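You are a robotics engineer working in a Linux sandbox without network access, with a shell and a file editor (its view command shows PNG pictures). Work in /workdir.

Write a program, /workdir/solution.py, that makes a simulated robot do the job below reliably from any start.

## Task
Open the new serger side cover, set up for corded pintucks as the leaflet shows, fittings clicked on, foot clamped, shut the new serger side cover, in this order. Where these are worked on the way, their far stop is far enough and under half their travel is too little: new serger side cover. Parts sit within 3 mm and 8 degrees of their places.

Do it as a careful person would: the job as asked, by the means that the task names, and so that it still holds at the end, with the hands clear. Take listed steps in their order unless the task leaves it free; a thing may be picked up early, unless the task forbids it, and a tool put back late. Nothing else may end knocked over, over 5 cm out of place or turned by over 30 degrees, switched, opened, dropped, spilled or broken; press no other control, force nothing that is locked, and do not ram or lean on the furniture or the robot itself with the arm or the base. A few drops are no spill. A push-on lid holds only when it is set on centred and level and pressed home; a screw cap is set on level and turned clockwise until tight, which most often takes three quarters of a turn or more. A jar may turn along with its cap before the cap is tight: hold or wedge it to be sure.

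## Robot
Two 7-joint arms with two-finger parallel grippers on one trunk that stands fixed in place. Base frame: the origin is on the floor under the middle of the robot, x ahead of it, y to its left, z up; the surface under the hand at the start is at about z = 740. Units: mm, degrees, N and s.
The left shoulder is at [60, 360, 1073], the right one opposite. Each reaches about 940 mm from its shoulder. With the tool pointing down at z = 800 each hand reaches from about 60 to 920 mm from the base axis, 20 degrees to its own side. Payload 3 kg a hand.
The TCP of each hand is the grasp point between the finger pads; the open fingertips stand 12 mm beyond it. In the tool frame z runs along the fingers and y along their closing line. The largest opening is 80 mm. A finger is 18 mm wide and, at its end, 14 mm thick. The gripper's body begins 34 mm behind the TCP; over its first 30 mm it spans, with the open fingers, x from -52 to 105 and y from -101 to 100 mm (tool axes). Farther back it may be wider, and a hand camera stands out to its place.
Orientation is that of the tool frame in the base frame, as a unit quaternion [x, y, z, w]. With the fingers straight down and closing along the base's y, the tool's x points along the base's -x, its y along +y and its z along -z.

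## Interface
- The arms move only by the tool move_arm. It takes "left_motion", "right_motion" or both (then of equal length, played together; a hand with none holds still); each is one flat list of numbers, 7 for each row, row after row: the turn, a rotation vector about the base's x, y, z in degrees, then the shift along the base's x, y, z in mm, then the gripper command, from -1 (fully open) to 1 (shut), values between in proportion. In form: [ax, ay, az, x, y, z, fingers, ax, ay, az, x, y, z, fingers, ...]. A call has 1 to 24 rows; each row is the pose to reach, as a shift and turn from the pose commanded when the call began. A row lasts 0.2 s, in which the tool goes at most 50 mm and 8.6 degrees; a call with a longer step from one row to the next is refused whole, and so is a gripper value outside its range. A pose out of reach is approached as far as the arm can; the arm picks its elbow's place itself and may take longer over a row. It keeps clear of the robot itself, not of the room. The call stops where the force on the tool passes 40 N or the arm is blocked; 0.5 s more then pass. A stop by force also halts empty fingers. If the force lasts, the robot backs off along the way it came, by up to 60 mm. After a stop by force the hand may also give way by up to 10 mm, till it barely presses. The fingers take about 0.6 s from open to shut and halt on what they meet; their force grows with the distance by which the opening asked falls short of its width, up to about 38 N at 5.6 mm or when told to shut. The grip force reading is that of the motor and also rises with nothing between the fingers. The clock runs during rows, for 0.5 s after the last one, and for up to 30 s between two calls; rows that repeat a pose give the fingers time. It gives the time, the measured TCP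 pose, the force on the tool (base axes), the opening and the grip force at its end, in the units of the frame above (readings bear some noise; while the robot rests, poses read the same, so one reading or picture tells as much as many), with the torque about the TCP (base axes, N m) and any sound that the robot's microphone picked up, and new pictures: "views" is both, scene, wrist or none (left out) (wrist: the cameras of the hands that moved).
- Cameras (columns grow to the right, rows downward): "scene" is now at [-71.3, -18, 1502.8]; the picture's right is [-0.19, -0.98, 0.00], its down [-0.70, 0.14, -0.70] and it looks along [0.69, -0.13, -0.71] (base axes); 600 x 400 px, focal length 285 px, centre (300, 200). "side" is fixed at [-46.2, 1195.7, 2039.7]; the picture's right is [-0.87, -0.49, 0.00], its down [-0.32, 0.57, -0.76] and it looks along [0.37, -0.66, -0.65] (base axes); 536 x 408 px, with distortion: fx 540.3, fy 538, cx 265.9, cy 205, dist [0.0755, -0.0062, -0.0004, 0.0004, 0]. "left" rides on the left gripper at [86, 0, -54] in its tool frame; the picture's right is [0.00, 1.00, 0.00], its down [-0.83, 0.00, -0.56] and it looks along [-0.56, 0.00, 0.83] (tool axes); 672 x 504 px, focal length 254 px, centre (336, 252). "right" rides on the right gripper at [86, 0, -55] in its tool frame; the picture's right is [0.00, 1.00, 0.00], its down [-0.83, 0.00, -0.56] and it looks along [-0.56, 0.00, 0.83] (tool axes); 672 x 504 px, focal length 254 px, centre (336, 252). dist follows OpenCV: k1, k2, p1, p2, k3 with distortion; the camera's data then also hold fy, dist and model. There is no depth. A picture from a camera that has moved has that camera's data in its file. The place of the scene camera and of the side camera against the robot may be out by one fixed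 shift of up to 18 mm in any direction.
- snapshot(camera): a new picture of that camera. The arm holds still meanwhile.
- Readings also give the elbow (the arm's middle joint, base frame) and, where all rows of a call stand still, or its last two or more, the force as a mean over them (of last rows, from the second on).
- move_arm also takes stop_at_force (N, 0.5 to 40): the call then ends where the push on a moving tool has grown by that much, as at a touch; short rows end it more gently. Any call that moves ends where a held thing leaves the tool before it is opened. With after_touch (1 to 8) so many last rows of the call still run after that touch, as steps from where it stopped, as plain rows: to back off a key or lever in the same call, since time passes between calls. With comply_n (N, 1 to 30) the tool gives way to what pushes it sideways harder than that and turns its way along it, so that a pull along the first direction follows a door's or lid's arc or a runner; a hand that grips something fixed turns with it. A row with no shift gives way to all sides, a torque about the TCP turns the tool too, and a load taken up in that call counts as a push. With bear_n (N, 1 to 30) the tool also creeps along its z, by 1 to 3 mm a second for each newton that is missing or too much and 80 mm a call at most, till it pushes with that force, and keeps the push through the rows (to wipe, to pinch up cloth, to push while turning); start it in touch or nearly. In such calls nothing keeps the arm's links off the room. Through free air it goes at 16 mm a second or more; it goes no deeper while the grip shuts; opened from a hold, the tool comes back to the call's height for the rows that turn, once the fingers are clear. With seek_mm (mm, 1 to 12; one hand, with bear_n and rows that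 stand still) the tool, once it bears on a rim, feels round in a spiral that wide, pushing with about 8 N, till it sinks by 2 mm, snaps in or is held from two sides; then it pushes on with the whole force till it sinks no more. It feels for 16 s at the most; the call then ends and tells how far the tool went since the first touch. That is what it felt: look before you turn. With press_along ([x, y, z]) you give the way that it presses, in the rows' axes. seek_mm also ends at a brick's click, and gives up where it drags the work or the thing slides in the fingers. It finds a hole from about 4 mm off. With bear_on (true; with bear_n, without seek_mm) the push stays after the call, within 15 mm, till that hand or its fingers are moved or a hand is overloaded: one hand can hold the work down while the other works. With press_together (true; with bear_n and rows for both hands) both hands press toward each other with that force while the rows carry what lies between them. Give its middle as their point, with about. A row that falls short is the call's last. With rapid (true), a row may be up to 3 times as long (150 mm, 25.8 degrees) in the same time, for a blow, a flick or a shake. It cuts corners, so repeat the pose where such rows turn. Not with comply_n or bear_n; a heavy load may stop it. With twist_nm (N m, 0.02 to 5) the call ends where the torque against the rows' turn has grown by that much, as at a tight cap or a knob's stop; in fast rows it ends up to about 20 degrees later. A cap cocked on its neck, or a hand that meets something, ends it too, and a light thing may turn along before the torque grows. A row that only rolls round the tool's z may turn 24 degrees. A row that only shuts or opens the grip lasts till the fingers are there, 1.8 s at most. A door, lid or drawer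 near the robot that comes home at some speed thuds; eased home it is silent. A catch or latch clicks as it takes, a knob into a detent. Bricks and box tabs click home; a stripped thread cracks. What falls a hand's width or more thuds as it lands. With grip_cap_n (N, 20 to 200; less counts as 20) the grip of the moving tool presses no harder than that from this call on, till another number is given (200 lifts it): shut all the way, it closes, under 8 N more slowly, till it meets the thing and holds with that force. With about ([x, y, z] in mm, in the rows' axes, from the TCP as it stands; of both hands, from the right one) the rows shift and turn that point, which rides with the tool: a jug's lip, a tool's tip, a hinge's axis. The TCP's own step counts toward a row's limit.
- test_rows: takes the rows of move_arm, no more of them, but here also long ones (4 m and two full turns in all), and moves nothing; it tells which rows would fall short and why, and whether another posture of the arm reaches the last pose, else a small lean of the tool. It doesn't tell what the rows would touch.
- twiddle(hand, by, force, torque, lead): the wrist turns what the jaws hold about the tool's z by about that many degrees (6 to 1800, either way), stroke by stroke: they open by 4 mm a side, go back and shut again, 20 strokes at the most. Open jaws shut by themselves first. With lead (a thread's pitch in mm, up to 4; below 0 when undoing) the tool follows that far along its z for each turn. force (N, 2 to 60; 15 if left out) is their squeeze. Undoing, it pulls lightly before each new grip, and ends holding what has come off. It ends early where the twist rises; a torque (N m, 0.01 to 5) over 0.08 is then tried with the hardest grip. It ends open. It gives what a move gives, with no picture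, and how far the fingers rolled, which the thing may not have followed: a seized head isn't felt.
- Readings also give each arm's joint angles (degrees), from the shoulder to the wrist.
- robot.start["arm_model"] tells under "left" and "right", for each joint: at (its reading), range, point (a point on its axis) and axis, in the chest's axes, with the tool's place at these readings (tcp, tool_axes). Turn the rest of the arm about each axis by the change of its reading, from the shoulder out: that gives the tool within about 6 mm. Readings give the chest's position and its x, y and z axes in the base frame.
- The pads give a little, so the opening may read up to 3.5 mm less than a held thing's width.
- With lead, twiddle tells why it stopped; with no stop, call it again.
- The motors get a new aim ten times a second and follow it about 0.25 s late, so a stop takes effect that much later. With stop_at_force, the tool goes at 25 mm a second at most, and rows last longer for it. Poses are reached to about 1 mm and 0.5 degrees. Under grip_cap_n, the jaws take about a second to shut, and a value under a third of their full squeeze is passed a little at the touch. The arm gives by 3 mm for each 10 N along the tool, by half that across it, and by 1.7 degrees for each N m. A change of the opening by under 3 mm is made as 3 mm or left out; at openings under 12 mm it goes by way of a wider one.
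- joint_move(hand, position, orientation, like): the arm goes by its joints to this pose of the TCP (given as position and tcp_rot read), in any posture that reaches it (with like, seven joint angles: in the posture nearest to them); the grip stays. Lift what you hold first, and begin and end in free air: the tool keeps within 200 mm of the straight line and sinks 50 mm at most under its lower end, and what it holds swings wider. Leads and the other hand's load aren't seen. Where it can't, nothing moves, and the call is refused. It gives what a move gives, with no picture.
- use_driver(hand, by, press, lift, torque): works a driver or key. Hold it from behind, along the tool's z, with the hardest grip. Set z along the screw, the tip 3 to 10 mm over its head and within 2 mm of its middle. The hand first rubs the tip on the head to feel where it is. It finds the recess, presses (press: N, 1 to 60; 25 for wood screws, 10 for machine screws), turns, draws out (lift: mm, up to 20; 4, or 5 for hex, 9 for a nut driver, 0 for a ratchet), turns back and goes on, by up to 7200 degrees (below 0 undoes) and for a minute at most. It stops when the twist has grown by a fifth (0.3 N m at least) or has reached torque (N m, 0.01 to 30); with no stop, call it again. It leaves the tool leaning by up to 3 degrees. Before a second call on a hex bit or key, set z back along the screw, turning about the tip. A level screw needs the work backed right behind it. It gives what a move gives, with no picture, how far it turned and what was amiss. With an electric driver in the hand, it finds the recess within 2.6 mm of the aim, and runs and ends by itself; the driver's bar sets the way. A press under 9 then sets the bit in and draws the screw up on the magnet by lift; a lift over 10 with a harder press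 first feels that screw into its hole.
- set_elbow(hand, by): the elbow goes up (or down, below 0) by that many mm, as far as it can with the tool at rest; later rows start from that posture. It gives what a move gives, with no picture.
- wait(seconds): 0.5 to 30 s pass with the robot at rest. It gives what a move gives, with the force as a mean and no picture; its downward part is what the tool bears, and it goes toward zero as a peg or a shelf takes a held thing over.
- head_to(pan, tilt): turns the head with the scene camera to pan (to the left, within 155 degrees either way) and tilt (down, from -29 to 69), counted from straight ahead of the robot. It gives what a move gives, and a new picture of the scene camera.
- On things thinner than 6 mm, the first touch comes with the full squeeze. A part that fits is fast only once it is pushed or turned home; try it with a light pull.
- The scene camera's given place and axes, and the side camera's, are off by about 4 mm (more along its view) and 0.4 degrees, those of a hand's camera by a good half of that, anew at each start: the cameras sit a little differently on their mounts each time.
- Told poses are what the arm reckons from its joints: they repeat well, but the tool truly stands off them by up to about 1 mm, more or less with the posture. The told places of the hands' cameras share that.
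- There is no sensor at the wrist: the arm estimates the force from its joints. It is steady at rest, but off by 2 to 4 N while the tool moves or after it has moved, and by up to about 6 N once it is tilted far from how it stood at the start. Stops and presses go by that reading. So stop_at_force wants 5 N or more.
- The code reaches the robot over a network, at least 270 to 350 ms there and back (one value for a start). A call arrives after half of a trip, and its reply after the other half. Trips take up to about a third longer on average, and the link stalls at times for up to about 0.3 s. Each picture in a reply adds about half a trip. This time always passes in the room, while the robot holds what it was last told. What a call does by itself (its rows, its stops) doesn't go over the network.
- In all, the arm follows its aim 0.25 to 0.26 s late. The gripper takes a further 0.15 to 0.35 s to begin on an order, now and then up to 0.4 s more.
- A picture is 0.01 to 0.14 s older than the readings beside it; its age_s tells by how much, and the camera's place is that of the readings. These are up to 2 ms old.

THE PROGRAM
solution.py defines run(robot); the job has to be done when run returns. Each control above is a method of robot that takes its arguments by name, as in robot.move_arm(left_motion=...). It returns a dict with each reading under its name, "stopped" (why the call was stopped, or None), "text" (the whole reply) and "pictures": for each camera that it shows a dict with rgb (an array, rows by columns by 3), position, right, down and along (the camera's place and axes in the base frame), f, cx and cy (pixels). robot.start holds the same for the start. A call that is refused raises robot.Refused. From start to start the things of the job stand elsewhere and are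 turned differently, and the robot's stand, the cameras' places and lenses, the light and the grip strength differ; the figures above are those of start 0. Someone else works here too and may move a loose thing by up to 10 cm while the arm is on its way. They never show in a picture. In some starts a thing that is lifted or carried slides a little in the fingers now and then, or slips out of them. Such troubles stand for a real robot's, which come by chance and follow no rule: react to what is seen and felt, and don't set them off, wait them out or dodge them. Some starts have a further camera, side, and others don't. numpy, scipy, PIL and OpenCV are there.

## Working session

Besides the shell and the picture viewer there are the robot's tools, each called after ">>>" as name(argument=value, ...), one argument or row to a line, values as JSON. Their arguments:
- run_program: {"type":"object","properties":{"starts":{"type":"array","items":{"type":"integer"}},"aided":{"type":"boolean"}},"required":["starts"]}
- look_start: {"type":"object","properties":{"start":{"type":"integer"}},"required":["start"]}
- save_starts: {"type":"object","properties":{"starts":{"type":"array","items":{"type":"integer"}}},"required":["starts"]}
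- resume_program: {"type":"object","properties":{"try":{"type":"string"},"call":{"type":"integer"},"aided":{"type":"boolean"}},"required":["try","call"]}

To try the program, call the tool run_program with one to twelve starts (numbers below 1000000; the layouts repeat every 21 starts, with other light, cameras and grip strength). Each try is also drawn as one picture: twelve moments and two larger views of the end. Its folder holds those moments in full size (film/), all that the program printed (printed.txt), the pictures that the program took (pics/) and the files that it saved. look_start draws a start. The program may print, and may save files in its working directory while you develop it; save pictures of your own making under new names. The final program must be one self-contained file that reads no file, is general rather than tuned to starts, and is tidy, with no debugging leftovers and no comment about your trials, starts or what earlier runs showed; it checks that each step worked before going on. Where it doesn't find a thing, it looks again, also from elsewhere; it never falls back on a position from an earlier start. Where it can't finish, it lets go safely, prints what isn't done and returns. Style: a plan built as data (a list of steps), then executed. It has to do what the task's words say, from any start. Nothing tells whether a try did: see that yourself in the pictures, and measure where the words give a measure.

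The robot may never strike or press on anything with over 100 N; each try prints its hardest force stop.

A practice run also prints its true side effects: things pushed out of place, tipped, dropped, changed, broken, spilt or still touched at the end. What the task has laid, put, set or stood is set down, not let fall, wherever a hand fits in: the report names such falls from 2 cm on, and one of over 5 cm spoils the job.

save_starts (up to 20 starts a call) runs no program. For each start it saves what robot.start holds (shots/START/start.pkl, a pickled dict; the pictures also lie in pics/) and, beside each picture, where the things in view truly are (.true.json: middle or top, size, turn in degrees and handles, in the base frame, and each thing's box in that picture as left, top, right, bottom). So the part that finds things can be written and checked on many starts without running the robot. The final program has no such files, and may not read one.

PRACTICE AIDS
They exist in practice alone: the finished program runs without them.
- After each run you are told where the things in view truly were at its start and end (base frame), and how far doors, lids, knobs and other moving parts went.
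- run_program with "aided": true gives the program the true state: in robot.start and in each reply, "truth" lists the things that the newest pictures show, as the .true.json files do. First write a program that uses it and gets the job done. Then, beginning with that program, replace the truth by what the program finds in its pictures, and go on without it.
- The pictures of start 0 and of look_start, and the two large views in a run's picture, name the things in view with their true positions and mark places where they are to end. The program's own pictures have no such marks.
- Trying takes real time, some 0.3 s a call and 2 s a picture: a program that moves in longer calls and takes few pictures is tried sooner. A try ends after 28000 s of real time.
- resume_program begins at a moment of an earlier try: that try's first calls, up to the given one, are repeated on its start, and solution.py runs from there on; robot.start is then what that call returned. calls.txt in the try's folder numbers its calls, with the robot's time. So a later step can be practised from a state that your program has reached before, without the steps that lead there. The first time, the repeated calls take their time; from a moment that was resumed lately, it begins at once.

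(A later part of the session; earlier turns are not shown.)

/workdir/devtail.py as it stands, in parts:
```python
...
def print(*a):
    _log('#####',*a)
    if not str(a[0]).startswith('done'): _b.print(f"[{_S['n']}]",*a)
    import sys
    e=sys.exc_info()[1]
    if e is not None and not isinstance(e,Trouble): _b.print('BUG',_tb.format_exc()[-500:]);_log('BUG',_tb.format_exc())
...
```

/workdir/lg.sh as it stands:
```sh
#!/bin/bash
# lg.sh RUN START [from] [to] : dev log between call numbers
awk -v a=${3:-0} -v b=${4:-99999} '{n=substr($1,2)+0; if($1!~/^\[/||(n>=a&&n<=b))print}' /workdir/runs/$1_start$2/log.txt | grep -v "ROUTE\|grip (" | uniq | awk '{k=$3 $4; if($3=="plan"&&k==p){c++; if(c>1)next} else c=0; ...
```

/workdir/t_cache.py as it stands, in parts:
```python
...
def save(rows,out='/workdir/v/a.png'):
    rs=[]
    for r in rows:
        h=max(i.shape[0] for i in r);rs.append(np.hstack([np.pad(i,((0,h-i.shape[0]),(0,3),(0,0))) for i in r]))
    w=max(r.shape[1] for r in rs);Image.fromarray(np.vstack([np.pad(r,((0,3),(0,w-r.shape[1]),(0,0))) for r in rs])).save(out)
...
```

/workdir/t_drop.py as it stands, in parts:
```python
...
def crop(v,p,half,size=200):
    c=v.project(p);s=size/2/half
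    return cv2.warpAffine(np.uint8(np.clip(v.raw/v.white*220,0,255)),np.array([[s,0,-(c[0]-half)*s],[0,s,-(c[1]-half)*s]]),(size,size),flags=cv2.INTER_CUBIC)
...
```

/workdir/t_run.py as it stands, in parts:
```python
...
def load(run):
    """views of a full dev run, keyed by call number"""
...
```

```bash
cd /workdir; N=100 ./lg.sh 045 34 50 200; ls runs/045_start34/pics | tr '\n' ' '
```

```text
[55 t132]   carried 111 top 1123
[58 t137]   call move_arm left [-71.7, -70.6, 870.0] F [-1.4, -0.6, 1.0] gap 17.8 [] stopped in row 8 (left hand): the force  
[58 t137]   touch short 4.3 [-71.7, -70.6, 870.0]
[58 t137]   set_down height 0.3
[61 t142]   look left [-71.8, -70.2, 924.7] az 20 tilt 36 gap 29.7
[61 t142]   measure follow_up foot True [-64.5, -70.7, 855.0] yaw -90.4 lean 0 by [-0.4, -0.5, 0.0] [0.95]
[61 t142] ##### done: lay the foot ready on the needle plate
[67 t155]   look left [192.6, 161.9, 836.3] az -10 tilt -0 gap 79.8
[71 t162]   look left [128.4, 170.4, 836.7] az -145 tilt -0 gap 79.8
[71 t162]   measure spot guide True [162.2, 179.9, 756.0] yaw -136.6 lean 0 by [-0.4, 0.3, 0.0] [0.99, 0.92]
[71 t162]   move guide left tilt 30 30 az -117 -22 room 12 11 [0.0, 0.0, 45.0] bed [-116.0, -118.0, 855.0] yaw -42.0 lean 0 offset 0.0 [0.0, 0.0, 0.0] 0s
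[74 t167]   look left [160.4, 178.4, 923.5] az -117 tilt 30 gap 25.9
[76 t170]   look left [160.6, 177.8, 829.1] az -117 tilt 30 gap 25.9
[76 t170]   measure approach guide True [161.8, 179.7, 756.0] yaw -136.5 lean 0 by [-0.3, -0.3, 0.0] [1.0]
[76 t170]   measure approach guide True [161.9, 179.7, 756.0] yaw -136.5 lean 0 by [0.1, -0.0, 0.0] [0.98, 1.0]
[79 t176]   touch short 1.2 [161.3, 178.8, 774.4]
[80 t178]   HOLD guide 8.8
[81 t179]   plan left [-114.5, -119.3, 884.7] az -22 tilt 30 (138, np.int64(137)) 3.2s [-31.0, 50.0, 27.0, 87.0, 4.0, 64.0, -127.0]
[87 t197]   carried 138 top 1290
[90 t202]   call move_arm left [-115.2, -118.9, 872.5] F [-0.9, 2.2, -0.6] gap 8.8 [] stopped in row 8 (left hand): the force  
[90 t202]   touch short 3.5 [-115.2, -118.9, 872.5]
[90 t202]   set_down height -0.5
[93 t206]   look left [-115.0, -118.9, 926.8] az -21 tilt 30 gap 25.9
[93 t206]   measure follow_up guide True [-116.4, -118.4, 855.0] yaw -41.8 lean 0 by [-0.2, -0.5, 0.0] [0.97]
[93 t206] ##### done: lay the guide ready on the bed
[94 t208]   plan left [-29.5, 58.9, 843.3] az 110 tilt -80 (70, np.int64(69)) 2.2s [74.0, 18.0, -35.0, 136.0, 14.0, 1.0, 7.0]
[100 t223]   touch short 0.6 [-30.0, 15.0, 835.5]
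[105 t237] ##### done: open the side cover
[110 t246]   look right [-115.1, -70.2, 925.2] az 20 tilt -0 gap 80.1
[110 t246]   plate [0.5, -0.0, 0.0] yaw -0.1 lean 0
[110 t246]   at plate foot [-64.7, -70.4, 855.0] -90.0
[117 t261]   touch short 2.7 [-82.8, -70.3, 869.7]
[131 t286]   look right [-115.3, -70.1, 925.1] az 20 tilt 0 gap 80.1
[131 t286]   plate [0.4, -0.0, 0.0] yaw -0.1 lean 0
[131 t286]   at plate foot [-29.4, -71.0, 855.0] -89.2
[131 t286] ##### done: slide the foot under the presser bar
[139 t304]   call move_arm left [-27.7, 46.9, 917.0] F [-1.5, 4.3, -1.2] gap 0.0 ['heard: click']  
[142 t309] ##### done: clamp the foot with the lever
[147 t319]   look right [-115.4, -70.0, 925.2] az 20 tilt 0 gap 80.1
[147 t319]   plate [0.6, -0.1, -0.1] yaw -0.0 lean 0
[147 t319]   at plate foot [-29.8, -71.0, 855.1] -89.1
[154 t332]   touch short 2.7 [-48.0, -71.3, 869.7]
[166 t353]   look right [-114.8, -69.9, 925.4] az 20 tilt 0 gap 79.8
[166 t353]   plate [0.8, -0.4, -0.0] yaw -0.0 lean 0
[166 t353]   at plate foot [-29.6, -71.4, 855.0] -88.2
[166 t353] ##### done: try the foot with a light pull
[168 t356]   look right [-114.8, -69.9, 925.4] az 20 tilt 0 gap 79.8
[168 t356]   plate [0.6, -0.4, 0.0] yaw -0.0 lean 0
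[168 t356]   at plate guide [-116.5, -118.0, 855.0] -41.1
[169 t358]   plan right [-114.1, -122.3, 901.0] az 69 tilt 40 (92, np.int64(88)) 3.6s [76.0, 30.0, -38.0, 106.0, 24.0, 51.0, 7.0]
[177 t379]   touch short 0.6 [-113.7, -121.9, 871.7]
[179 t382] ##### trouble: click the guide into its pocket: the fingers don't come down beside the guide's tube
[184 t390]   look right [-115.0, -69.7, 925.2] az 20 tilt 0 gap 80.1
[184 t390]   plate [0.5, -0.0, 0.1] yaw -0.1 lean 0
[187 t396]   plan left [-85.6, -135.8, 935.5] az -10 tilt 0 None 0.0s [4.0, -38.0, -4.0, 128.0, -3.0, 90.0, -0.0]
[187 t396]   plan left [-106.9, -152.2, 935.5] az -55 tilt 0 None 0.0s [4.0, -38.0, -4.0, 128.0, -3.0, 90.0, -0.0]
[191 t403]   look left [-133.4, -148.4, 936.0] az -100 tilt -0 gap 80.1
[191 t403]   plan left [-82.1, -109.3, 935.5] az 35 tilt 0 None 0.0s [28.0, 20.0, 11.0, 112.0, -5.0, 48.0, -59.0]
[191 t403]   plan left [-98.4, -88.0, 935.5] az 80 tilt 0 None 0.0s [28.0, 20.0, 11.0, 112.0, -5.0, 48.0, -59.0]
[196 t414]   look left [-120.7, -115.4, 943.3] az -10 tilt 30 gap 80.1
[196 t414]   measure spot guide False [-115.9, -118.3, 855.0] yaw -41.1 lean 0 by [0.0, 0.0, 0.0] [0.0, 0.0]
[196 t414]   candidates guide 2 ['[-86.4, -125.9, 855.0] yaw -42.4 lean 0'] 9s
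[196 t414]   find guide True [-86.4, -125.9, 855.0] yaw -42.4 lean 0 9.3s
[196 t414] ##### trouble: click the guide into its pocket: the guide isn't where it was put
[196 t414] ##### trouble: click the guide into its pocket: no hand can bring the guide to its place
[198 t429] ##### not done: click the guide into its pocket; put a cone holder on the middle pin; put a cone holder on the left pin; put a cone holder on the right pin; put the yell
000_left.json 000_left.png 000_right.json 000_right.png 000_scene.json 000_scene.png 000_side.json 000_side.png 005_left.json 005_left.png 007_left.json 007_left.png 011_left.json 011_left.png 015_left.json 015_left.png 017_left.json 017_left.png 023_right.json 023_right.png 025_right.json 025_right.png 029_right.json 029_right.png 032_right.json 032_right.png 035_right.json 035_right.png 038_right.json 038_right.png 045_left.json 045_left.png 050_left.json 050_left.png 055_left.json 055_left.png 057_left.json 057_left.png 078_left.json 078_left.png 085_left.json 085_left.png 090_left.json 090_left.png 093_left.json 093_left.png 096_left.json 096_left.png 116_left.json 116_left.png 136_right.json 136_right.png 160_right.json 160_right.png 178_right.json 178_right.png 199_right.json 199_right.png 201_right.json 201_right.png 218_right.json 218_right.png 226_left.json 226_left.png 232_left.json 232_left.png 
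```

```bash
cd /workdir; N=110 W=230 ./lg.sh 045 40 30 260
```

```text
[30 t54]   look right [700.3, -499.7, 1200.0] az 105 tilt -8 gap 80.0
[30 t54]   serger ([417.6, -29.7, 0.0], 20.04)
[30 t54]   find guide True [79.3, 193.1, 756.0] yaw -116.7 lean 0 12.4s
[30 t54]   find foot True [98.9, 240.5, 760.0] yaw -116.7 lean 0 4.1s
[30 t54]   find reel True [-65.8, -324.6, 740.0] yaw -20.0 lean 0 1.0s
[30 t54]   find cap True [-191.2, -476.3, 740.0] yaw -20.0 lean 0 0.6s
[30 t54]   find bar True [151.5, -447.5, 750.1] yaw -1.9 lean 0 15.8s
[30 t54]   find holder 1 True [-142.8, -569.7, 740.0] yaw -20.0 lean 0 1.4s
[30 t54]   find holder 2 True [-154.9, -380.3, 740.0] yaw -20.0 lean 0 1.3s
[30 t54]   find holder 3 True [2.3, -388.0, 740.0] yaw -20.0 lean 0 1.4s
[30 t54]   find orange cone True [47.9, -534.6, 740.0] yaw -20.0 lean 0 0.6s
[30 t54]   find yellow cone True [-14.7, -626.6, 740.0] yaw -20.0 lean 0 0.6s
[30 t54]   find blue cone True [-18.4, -463.7, 740.0] yaw -20.0 lean 0 0.6s
[30 t54] ##### done: look the table over
[35 t94]   look left [128.9, 223.5, 841.2] az -10 tilt 0 gap 80.0
[39 t101]   look left [64.9, 232.2, 841.2] az -145 tilt 0 gap 80.0
[39 t101]   measure spot foot True [99.7, 240.9, 760.0] yaw -117.4 lean 0 by [0.6, 0.6, 0.0] [0.96, 0.99]
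[39 t101]   move foot left tilt 30 30 az -7 20 room 9 5 [0.0, 0.0, 45.0] bed [-64.0, -70.4, 855.0] yaw -90.0 lean 0 offset 0.0 [0.0, 0.0, 0.0] 1s
[40 t104]   plan left [94.2, 243.7, 922.9] az -7 tilt 30 (104, np.int64(104)) 2.4s [-11.0, 1.0, 35.0, 162.0, -1.0, 18.0, -121.0]
[44 t114]   REFUSED joint_move was refused: it found no way there; nothing moved [426.0, 243.0, 893.0] [-90.0, 40.0, 99.0, 160.0, -86.0, 46.0, 56.0] [423.0, 232.0, 923.0] [-98.0, 48.0, 103.0, 165.0, -103.0, 42.0, 82.0]
[45 t114]   REFUSED joint_move was refused: it found no way there; nothing moved [426.0, 243.0, 893.0] [-90.0, 40.0, 99.0, 160.0, -86.0, 46.0, 56.0] [425.0, 237.0, 907.0] [-94.0, 45.0, 101.0, 163.0, -95.0, 44.0, 70.0]
[47 t116]   REFUSED joint_move was refused: it found no way there; nothing moved [426.0, 242.0, 895.0] [-91.0, 41.0, 100.0, 160.0, -87.0, 45.0, 58.0] [423.0, 232.0, 923.0] [-98.0, 48.0, 103.0, 165.0, -103.0, 42.0, 82.0]
[48 t116]   REFUSED joint_move was refused: it found no way there; nothing moved [426.0, 242.0, 895.0] [-91.0, 41.0, 100.0, 160.0, -87.0, 45.0, 58.0] [425.0, 237.0, 907.0] [-94.0, 45.0, 101.0, 163.0, -95.0, 44.0, 70.0]
[49 t118]   JOINTS left 5 [-91.0, 41.0, 100.0, 160.0, -87.0, 45.0, 58.0] -> [-96.0, 36.0, 104.0, 162.0, -89.0, 37.0, 66.0] model [-94.0, 42.0, 101.0, 162.0, -92.0, 43.0, 66.0]
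[50 t118]   REFUSED joint_move was refused: it found no way there; nothing moved [425.0, 239.0, 903.0] [-96.0, 36.0, 104.0, 162.0, -89.0, 37.0, 66.0] [423.0, 232.0, 923.0] [-98.0, 48.0, 103.0, 165.0, -103.0, 42.0, 82.0]
[51 t118]   REFUSED joint_move was refused: it found no way there; nothing moved [425.0, 239.0, 903.0] [-96.0, 36.0, 104.0, 162.0, -89.0, 37.0, 66.0] [425.0, 237.0, 907.0] [-94.0, 45.0, 101.0, 163.0, -95.0, 44.0, 70.0]
[52 t121]   JOINTS left 5 [-96.0, 36.0, 104.0, 162.0, -89.0, 37.0, 66.0] -> [-107.0, 25.0, 114.0, 163.0, -91.0, 23.0, 76.0] model [-99.0, 37.0, 105.0, 163.0, -95.0, 35.0, 75.0]
[53 t121]   REFUSED joint_move was refused: it found no way there; nothing moved [423.0, 235.0, 912.0] [-107.0, 25.0, 114.0, 163.0, -91.0, 23.0, 76.0] [423.0, 232.0, 923.0] [-98.0, 48.0, 103.0, 165.0, -103.0, 42.0, 82.0]
[55 t124]   look left [93.9, 244.7, 922.4] az -7 tilt 30 gap 30.1
[57 t128]   look left [94.2, 244.4, 828.0] az -7 tilt 30 gap 30.1
[57 t128]   measure approach foot True [100.4, 240.7, 760.0] yaw -117.3 lean 0 by [0.7, 0.0, 0.0] [0.94]
[57 t128]   measure approach foot True [99.9, 240.8, 760.0] yaw -117.4 lean 0 by [-0.5, -0.1, 0.0] [0.94, 0.92]
[60 t134]   touch short 0.5 [94.7, 243.9, 772.6]
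[61 t136]   HOLD foot 17.8
[62 t137]   plan left [-70.2, -70.4, 881.4] az 20 tilt 30 None 5.9s [-78.0, 53.0, 75.0, 160.0, -129.0, 47.0, 97.0]
[62 t137] ##### trouble: lay the foot ready on the needle plate: the left hand finds no way
[65 t149]   REFUSED joint_move was refused: it found no way there; nothing moved [340.0, 177.0, 798.0] [-42.0, 23.0, 71.0, 162.0, -107.0, 43.0, -19.0] [317.0, 153.0, 814.0] [-26.0, 12.0, 71.0, 163.0, -96.0, 44.0, -78.0]
[66 t149]   REFUSED joint_move was refused: it found no way there; nothing moved [340.0, 177.0, 798.0] [-42.0, 23.0, 71.0, 162.0, -107.0, 43.0, -19.0] [322.0, 159.0, 810.0] [-30.0, 15.0, 71.0, 163.0, -99.0, 44.0, -66.0]
[70 t158]   carried 146 top 819
[71 t159]   carried 2 top 780
[74 t164]   call move_arm left [-85.3, 222.3, 755.0] F [1.9, -1.7, 0.3] gap 17.8 [] stopped in row 10 (left hand): the force 
[74 t164]   touch short 4.5 [-85.3, 222.3, 755.0]
[74 t164]   set_down height 0.5
[77 t169]   look left [-85.3, 221.9, 810.0] az -0 tilt 30 gap 29.8
[77 t169]   measure follow_up foot True [-79.6, 220.4, 740.0] yaw -111.1 lean 0 by [-0.1, 0.5, 0.0] [0.92]
[83 t182]   REFUSED joint_move was refused: it found no way there; nothing moved [308.0, 115.0, 818.0] [-28.0, 12.0, 68.0, 159.0, -62.0, 28.0, 36.0] [301.0, 144.0, 821.0] [-57.0, 30.0, 81.0, 163.0, -70.0, 32.0, 80.0]
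[85 t184]   REFUSED joint_move was refused: it found no way there; nothing moved [320.0, 115.0, 835.0] [-47.0, 18.0, 82.0, 159.0, -57.0, 29.0, 76.0] [301.0, 144.0, 821.0] [-57.0, 30.0, 81.0, 163.0, -70.0, 32.0, 80.0]
[87 t186]   REFUSED joint_move was refused: it found no way there; nothing moved [308.0, 137.0, 825.0] [-52.0, 19.0, 81.0, 163.0, -59.0, 25.0, 74.0] [301.0, 144.0, 821.0] [-57.0, 30.0, 81.0, 163.0, -70.0, 32.0, 80.0]
[88 t189]   JOINTS left 3 [-52.0, 19.0, 81.0, 163.0, -59.0, 25.0, 74.0] -> [-64.0, 66.0, 82.0, 161.0, -89.0, 65.0, 86.0] model [-54.0, 20.0, 80.0, 164.0, -60.0, 23.0, 73.0]
[89 t190]   look left [-50.0, 203.3, 820.8] az -10 tilt -0 gap 79.9
[89 t190]   plan left [-113.8, 211.5, 821.0] az -145 tilt 0 (64, np.int64(64)) 6.3s [-64.0, 66.0, 82.0, 161.0, -89.0, 65.0, 86.0]
[90 t190]   REFUSED joint_move was refused: it found no way there; nothing moved [301.0, 144.0, 821.0] [-64.0, 66.0, 82.0, 161.0, -89.0, 65.0, 86.0] [271.0, 135.0, 822.0] [-61.0, 58.0, 83.0, 164.0, -87.0, 57.0, 26.0]
[91 t190]   REFUSED joint_move was refused: it found no way there; nothing moved [301.0, 144.0, 821.0] [-64.0, 66.0, 82.0, 161.0, -89.0, 65.0, 86.0] [277.0, 137.0, 822.0] [-61.0, 60.0, 83.0, 163.0, -88.0, 59.0, 38.0]
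[92 t190]   REFUSED joint_move was refused: it found no way there; nothing moved [301.0, 144.0, 821.0] [-64.0, 66.0, 82.0, 161.0, -89.0, 65.0, 86.0] [283.0, 138.0, 822.0] [-62.0, 61.0, 83.0, 163.0, -88.0, 60.0, 50.0]
[93 t198]   call move_arm left [-50.0, 203.3, 820.9] F [3.5, -0.2, -1.8] gap 79.9 [] left hand out of reach, approached as fa 
[93 t198] ##### trouble: lay the foot ready on the needle plate: the left hand was stopped: left hand out of reach, approached as far as the arm can: row 2 (row 2: the arm would meet the robot's body; short by 2.0 mm and 4.0 degre
[94 t198]   REFUSED joint_move was refused: it found no way there; nothing moved [301.0, 144.0, 821.0] [-64.0, 66.0, 82.0, 161.0, -89.0, 65.0, 85.0] [301.0, 144.0, 821.0] [-63.0, 66.0, 82.0, 161.0, -89.0, 65.0, 86.0]
[96 t201]   look left [-50.0, 203.3, 820.8] az -10 tilt -0 gap 79.9
[96 t201]   plan left [-113.8, 211.5, 821.0] az -145 tilt 0 (103, np.int64(103)) 4.8s [-64.0, 66.0, 82.0, 161.0, -89.0, 65.0, 86.0]
[101 t216]   look left [-113.9, 211.4, 820.7] az -145 tilt -0 gap 79.9
[101 t216]   measure spot foot True [-79.4, 220.4, 740.0] yaw -111.0 lean 0 by [0.2, 0.0, 0.0] [0.96, 0.95]
[101 t216]   move foot left tilt 30 30 az -1 20 room 8 6 [0.0, 0.0, 45.0] bed [-64.0, -70.4, 855.0] yaw -90.0 lean 0 offset 0.0 [0.0, 0.0, 0.0] 0s
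[102 t219]   plan left [-85.2, 222.6, 904.4] az -1 tilt 30 None 0.1s [92.0, 20.0, -50.0, 147.0, -141.0, -24.0, 43.0]
[102 t219]   plan left [-85.2, 222.6, 899.4] az -1 tilt 30 None 0.1s [92.0, 20.0, -50.0, 147.0, -141.0, -24.0, 43.0]
[108 t232]   look left [-85.4, 222.7, 809.5] az -1 tilt 30 gap 30.4
[108 t232]   measure approach foot True [-79.2, 220.1, 740.0] yaw -111.1 lean 0 by [0.3, -0.2, 0.0] [0.91]
[108 t232]   measure approach foot True [-79.2, 220.1, 740.0] yaw -111.1 lean 0 by [-0.0, 0.0, 0.0] [0.9]
[111 t238]   touch short 0.7 [-84.9, 222.3, 755.1]
[112 t239]   HOLD foot 17.8
[113 t242]   plan left [-70.2, -70.4, 881.4] az 20 tilt 30 (225, np.int64(223)) 4.2s [63.0, 3.0, -16.0, 166.0, -118.0, 23.0, -197.0]
[122 t266]   carried 225 top 921
[125 t271]   call move_arm left [-70.5, -69.7, 870.0] F [3.0, -0.8, 0.7] gap 17.8 [] stopped in row 7 (left hand): the force  
[125 t271]   touch short 3.9 [-70.5, -69.7, 870.0]
[125 t271]   set_down height -0.2
[128 t276]   look left [-70.5, -70.2, 925.0] az 20 tilt 30 gap 29.8
[128 t276]   measure follow_up foot True [-64.0, -69.9, 855.0] yaw -91.2 lean 0 by [-0.2, 0.5, 0.0] [0.93]
[128 t276] ##### done: lay the foot ready on the needle plate
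[135 t288]   look left [110.0, 175.2, 836.9] az -10 tilt -0 gap 80.0
[139 t295]   look left [46.1, 184.1, 836.7] az -145 tilt 0 gap 80.0
[139 t295]   measure spot guide True [80.0, 193.6, 756.0] yaw -117.0 lean 0 by [0.4, 0.8, 0.0] [1.0, 1.0]
[139 t295]   move guide left tilt 30 30 az -97 -22 room 12 11 [0.0, 0.0, 45.0] bed [-116.0, -118.0, 855.0] yaw -42.0 lean 0 offset 0.0 [0.0, 0.0, 0.0] 0s
[142 t301]   look left [79.4, 191.5, 924.2] az -97 tilt 30 gap 25.9
[144 t304]   look left [78.9, 191.4, 829.1] az -97 tilt 30 gap 25.9
[144 t304]   measure approach guide True [79.7, 192.7, 756.0] yaw -116.7 lean 0 by [0.0, -0.9, 0.0] [0.98]
[144 t304]   measure approach guide True [79.9, 193.4, 756.0] yaw -116.5 lean 0 by [-0.0, 0.7, 0.0] [0.98, 0.94]
[147 t310]   touch short 0.5 [79.4, 191.8, 773.9]
[148 t311]   HOLD guide 9.0
[155 t327]   carried 114 top 1112
[158 t331]   call move_arm left [-115.4, -119.1, 872.9] F [1.9, -0.1, 0.9] gap 9.0 [] stopped in row 7 (left hand): the force  
[158 t331]   touch short 3.9 [-115.4, -119.1, 872.9]
[158 t331]   set_down height -0.1
[161 t336]   look left [-114.6, -119.0, 928.0] az -22 tilt 30 gap 26.0
[161 t336]   measure follow_up guide True [-115.6, -118.7, 855.0] yaw -41.7 lean 0 by [0.6, -0.5, 0.0] [0.97]
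[161 t336] ##### done: lay the guide ready on the bed
[169 t355]   touch short 0.4 [-29.4, 15.0, 835.4]
[174 t369] ##### done: open the side cover
[180 t382]   look right [-115.2, -69.6, 924.9] az 20 tilt 0 gap 80.0
[180 t382]   plate [0.4, -0.4, -0.2] yaw -0.0 lean 0
[180 t382]   at plate foot [-64.3, -69.4, 855.2] -90.7
[181 t384]   plan right [-107.8, -69.6, 886.0] az 19 tilt 48 (124, np.int64(124)) 3.1s [27.0, -19.0, 14.0, 163.0, 8.0, 35.0, 14.0]
[189 t404]   call move_arm right [-82.8, -69.5, 869.8] F [0.6, 0.1, -0.6] gap 29.8 [] stopped in row 9 (right hand): the force 
[189 t404]   touch short 2.8 [-82.8, -69.5, 869.8]
[194 t413]   call move_arm right [-57.6, -70.4, 869.9] F [1.0, -0.9, -1.8] gap 18.1 [] stopped in row 9 (right hand): the force 
[196 t416] ##### trouble: slide the foot under the presser bar: the right hand was stopped: stopped in row 9 (right hand): the force on the tool changed by as much as was asked; the commanded pose now lies on the row's line, as fa
[197 t418]   plan right [-115.0, -70.0, 925.0] az 20 tilt 0 (133, np.int64(133)) 4.8s [21.0, -7.0, 18.0, 161.0, -148.0, 23.0, -196.0]
[204 t436]   look right [-114.8, -70.1, 925.3] az 20 tilt -0 gap 80.0
[204 t436]   plate [-0.1, -0.3, -0.1] yaw 0.1 lean 0
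[204 t436]   plan right [-29.8, -75.9, 936.0] az 10 tilt 0 None 0.0s [31.0, -19.0, 10.0, 163.0, 5.0, 36.0, 16.0]
[204 t436]   plan right [-35.5, -49.7, 936.0] az 55 tilt 0 None 0.0s [31.0, -19.0, 10.0, 163.0, 5.0, 36.0, 16.0]
[208 t443]   look right [-72.8, -68.3, 943.0] az 10 tilt 30 gap 80.0
```

```bash
cd /workdir; N=40 W=200 ./lg.sh 045 40 208 275; grep -n "" runs/045_start34/calls.txt | sed -n '200,216p' | cut -c1-250; python - <<'E'
from PIL import Image
a=[Image.open(f'/workdir/runs/045_start34/pics/{n}_right.png').crop((186,60,486,330)).resize((600,540)) for n in ('201','218')]
im=Image.new('RGB',(1200,540));[im.paste(x,(600*i,0)) for i,x in enumerate(a)];im.save('/workdir/v/a.png')
E
```

```text
[208 t443]   look right [-72.8, -68.3, 943.0] az 10 tilt 30 gap 80.0
[208 t443]   plan right [-71.2, -74.7, 943.1] az 55 tilt 30 None 0.0s [32.0, -18.0, 0.0, 165.0, -67.0, 12.0, 86.0]
[208 t443]   plan right [-65.7, -78.2, 943.1] az 100 tilt 30 None 0.0s [32.0, -18.0, 0.0, 165.0, -67.0, 12.0, 86.0]
[215 t455]   look right [-103.7, -12.9, 907.7] az 145 tilt -30 gap 80.0
[215 t455]   measure spot foot False [-63.9, -69.8, 855.0] yaw -90.7 lean 0 by [0.0, 0.0, 0.0] [0.15, 0.1]
[215 t455]   candidates foot 2 ['[-38.8, -70.4, 855.0] yaw -89.9 lean 0'] 3s
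[215 t455]   find foot True [-38.8, -70.4, 855.0] yaw -89.9 lean 0 2.9s
[215 t455] ##### trouble: slide the foot under the presser bar: the foot isn't where it was put
[220 t467]   look right [-115.2, -70.2, 924.8] az 20 tilt -0 gap 80.0
[220 t467]   plate [0.6, -0.6, -0.6] yaw 0.0 lean 0
[220 t467]   at plate foot [-39.6, -70.0, 855.6] -88.6
[221 t469]   plan right [-82.9, -71.0, 886.0] az 21 tilt 48 (124, np.int64(124)) 2.7s [33.0, -18.0, 8.0, 163.0, 4.0, 36.0, 16.0]
[229 t488]   call move_arm right [-57.5, -70.8, 870.0] F [2.1, -1.1, -0.3] gap 30.4 [] stopped in row 9 (right hand): the force 
[229 t488]   touch short 3.0 [-57.5, -70.8, 870.0]
[237 t501]   plan right [-115.0, -70.0, 925.0] az 20 tilt 0 (131, np.int64(131)) 4.2s [23.0, -6.0, 15.0, 160.0, -148.0, 24.0, -196.0]
[245 t520]   look right [-114.5, -69.9, 925.2] az 20 tilt 0 gap 79.7
[245 t520]   plate [0.6, -0.5, -0.4] yaw -0.0 lean 0
[245 t520]   at plate foot [-29.9, -70.1, 855.4] -88.3
[245 t520] ##### done: slide the foot under the presser bar
[254 t539]   call move_arm left [-27.8, 46.6, 917.5] F [-0.1, 0.5, -2.1] gap 0.0 ['heard: click']  
[257 t544] ##### done: clamp the foot with the lever
[263 t555]   look right [-115.0, -70.3, 925.0] az 20 tilt 0 gap 79.7
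[263 t555]   plate [0.8, -0.2, -0.1] yaw -0.0 lean 0
[263 t555]   at plate foot [-29.6, -70.2, 855.1] -88.6
[264 t557]   plan right [-72.7, -71.0, 886.0] az 21 tilt 48 (125, np.int64(125)) 3.8s [28.0, -19.0, 12.0, 163.0, 7.0, 35.0, 14.0]
[273 t578]   call move_arm right [-48.0, -71.2, 869.9] F [0.8, -1.6, -1.8] gap 29.6 [] stopped in row 9 (right hand): the force 
[273 t578]   touch short 2.9 [-48.0, -71.2, 869.9]
```

View /workdir/v/a.png

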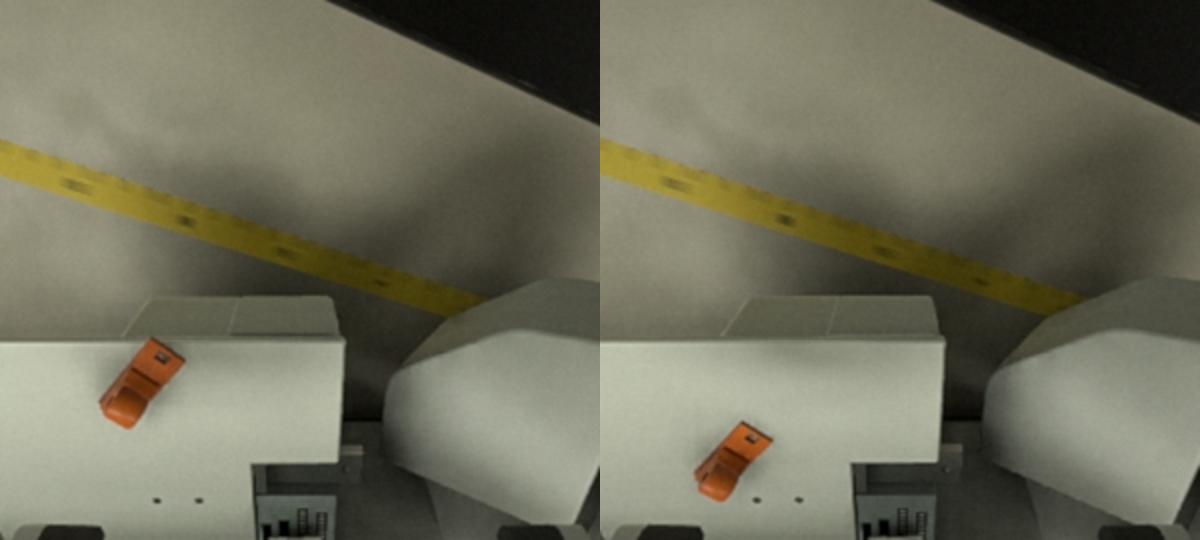

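```bash
cd /workdir; for s in 24 37 38 26 36 40 34 25; do echo "s$s: $(grep 'at plate foot' runs/045_start$s/log.txt | awk '{printf "%s%s %s | ",$6,$7,$9}')"; done; grep -c REFUSED runs/04[345]*/log.txt | tr '\n' ' '; head -c 1500 runs/045_start40/calls.txt; python - <<'E'
import pickle
s=pickle.load(open('/workdir/shots/0/start.pkl','rb'));m=s['arm_model']['left']
for k in m: print(k,m[k])
E
```

```text
s24: [-62.5,-68.9, -90.6 | [-29.8,-70.5, -90.3 | [-29.0,-70.5, -90.4 | [-29.2,-70.1, -90.2 | 
s37: [-64.2,-70.5, -89.9 | [-27.5,-70.2, -90.1 | [-30.1,-70.7, -93.6 | [-29.8,-70.5, -93.8 | [-29.2,-70.7, -92.6 | 
s38: [-64.3,-70.4, -89.8 | [-29.2,-69.7, -88.8 | [-29.5,-69.9, -88.8 | [-29.7,-69.7, -89.4 | 
s26: [-63.5,-69.7, -90.3 | [-30.2,-70.9, -89.7 | [-30.2,-70.9, -90.0 | [-30.0,-71.0, -89.1 | 
s36: [-64.8,-69.6, -89.0 | [-29.4,-70.4, -88.2 | [-30.4,-70.5, -88.4 | [-29.9,-71.2, -87.4 | 
s40: [-64.3,-69.4, -90.7 | [-39.6,-70.0, -88.6 | [-29.9,-70.1, -88.3 | [-29.6,-70.2, -88.6 | [-30.1,-70.0, -89.0 | 
s34: [-64.7,-70.4, -90.0 | [-29.4,-71.0, -89.2 | [-29.8,-71.0, -89.1 | [-29.6,-71.4, -88.2 | 
s25: [-64.4,-71.2, -89.9 | [-30.2,-70.7, -89.6 | [-29.9,-70.7, -89.3 | [-30.1,-71.3, -88.6 | 
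runs/043_start12/log.txt:1 runs/043_start2/log.txt:0 runs/044_start0/log.txt:1 runs/044_start1/log.txt:0 runs/044_start10/log.txt:0 runs/044_start14/log.txt:3 runs/044_start16/log.txt:13 runs/044_start2/log.txt:2 runs/044_start3/log.txt:0 runs/045_start24/log.txt:2 runs/045_start25/log.txt:0 runs/045_start26/log.txt:1 runs/045_start34/log.txt:0 runs/045_start36/log.txt:2 runs/045_start37/log.txt:5 runs/045_start38/log.txt:1 runs/045_start40/log.txt:20 1 2.8 s joint_move
2 4.4 s joint_move
3 6.6 s joint_move
4 7.6 s move_arm
5 10.1 s joint_move
6 11.1 s move_arm
7 13.9 s joint_move
8 15.1 s joint_move
9 16.1 s move_arm
10 18.8 s joint_move
11 21.1 s joint_move
12 22.1 s move_arm
13 23.9 s joint_move
14 24.9 s move_arm
15 27.6 s joint_move
16 30.1 s joint_move
17 31.5 s joint_move
18 32.5 s move_arm
19 34.6 s joint_move
20 35.6 s move_arm
21 38.5 s joint_move
22 40.2 s joint_move
23 41.2 s move_arm
24 43.6 s joint_move
25 44.6 s move_arm
26 47.2 s joint_move
27 48.5 s joint_move
28 49.5 s move_arm
29 52.0 s joint_move
30 53.8 s move_arm
31 86.2 s joint_move
32 88.0 s joint_move
33 90.6 s joint_move
34 92.8 s joint_move
35 93.8 s move_arm
36 96.5 s joint_move
37 98.8 s joint_move
38 100.3 s joint_move
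39 101.3 s move_arm
40 104.2 s move_arm
41 109.0 s joint_move
42 111.5 s joint_move
43 114.0 s joint_move
44 115.7 s joint_move
45 118.4 s move_arm
46 121.1 s move_arm
47 123.2 s move_arm
48 124.2 s move_arm
49 127.1 s joint_move
50 128.1 s move_arm
51 129.5 s move_arm
52 130.7 s move_arm
53 133.9 s move_arm
54 135.5 s move_arm
55 137.3 s move_arm
56 146.7 s joint_move
57 149.1 s joint_move
58 151.6 s joint_move
59 153.9 s joint_move
60 156.4 s joint_move
61 157.9 s joint_move
62 159.0 s joint_move
63 160.4 s move_arm
64 161.6 s move_arm
65 164.5 s move_arm
66 165.9 s move_arm
67 168.1 s move_arm
68 169.1 s move_arm
69 170.8 s move_arm
70 174.3 s joint_move
71 176.7 s joint_move
72 179.1 s joint_move
73 181.5 s joint_move
74 183at [13.06, -8.74, 6.46, 105.83, 0.99, 82.84, 19.33]
range [[-164.0, 164.0], [-99.0, 99.0], [-164.0, 164.0], [6.0, 174.0], [-164.0, 164.0], [-33.0, 179.0], [-209.0, 119.0]]
point [[60.0, 360.0, 0.0], [60.0, 360.0, 0.0], [13.2, 370.9, 312.3], [90.0, 343.5, 324.8], [458.8, 212.6, 358.9], [458.8, 212.6, 358.9], [541.9, 183.5, 252.0]]
axis [[0.0, 0.0, -1.0], [0.226, 0.9741, 0.0], [0.1481, -0.0344, -0.9884], [0.333, 0.9428, 0.0171], [-0.9363, 0.3284, 0.1242], [0.331, 0.9436, 0.0], [-0.0003, 0.0001, 1.0]]
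slides [False, False, False, False, False, False, False]
tcp [541.9, 183.5, 152.0]
tool_axes [[-1.0, -0.0001, -0.0003], [-0.0001, 1.0, -0.0001], [0.0003, -0.0001, -1.0]]
```

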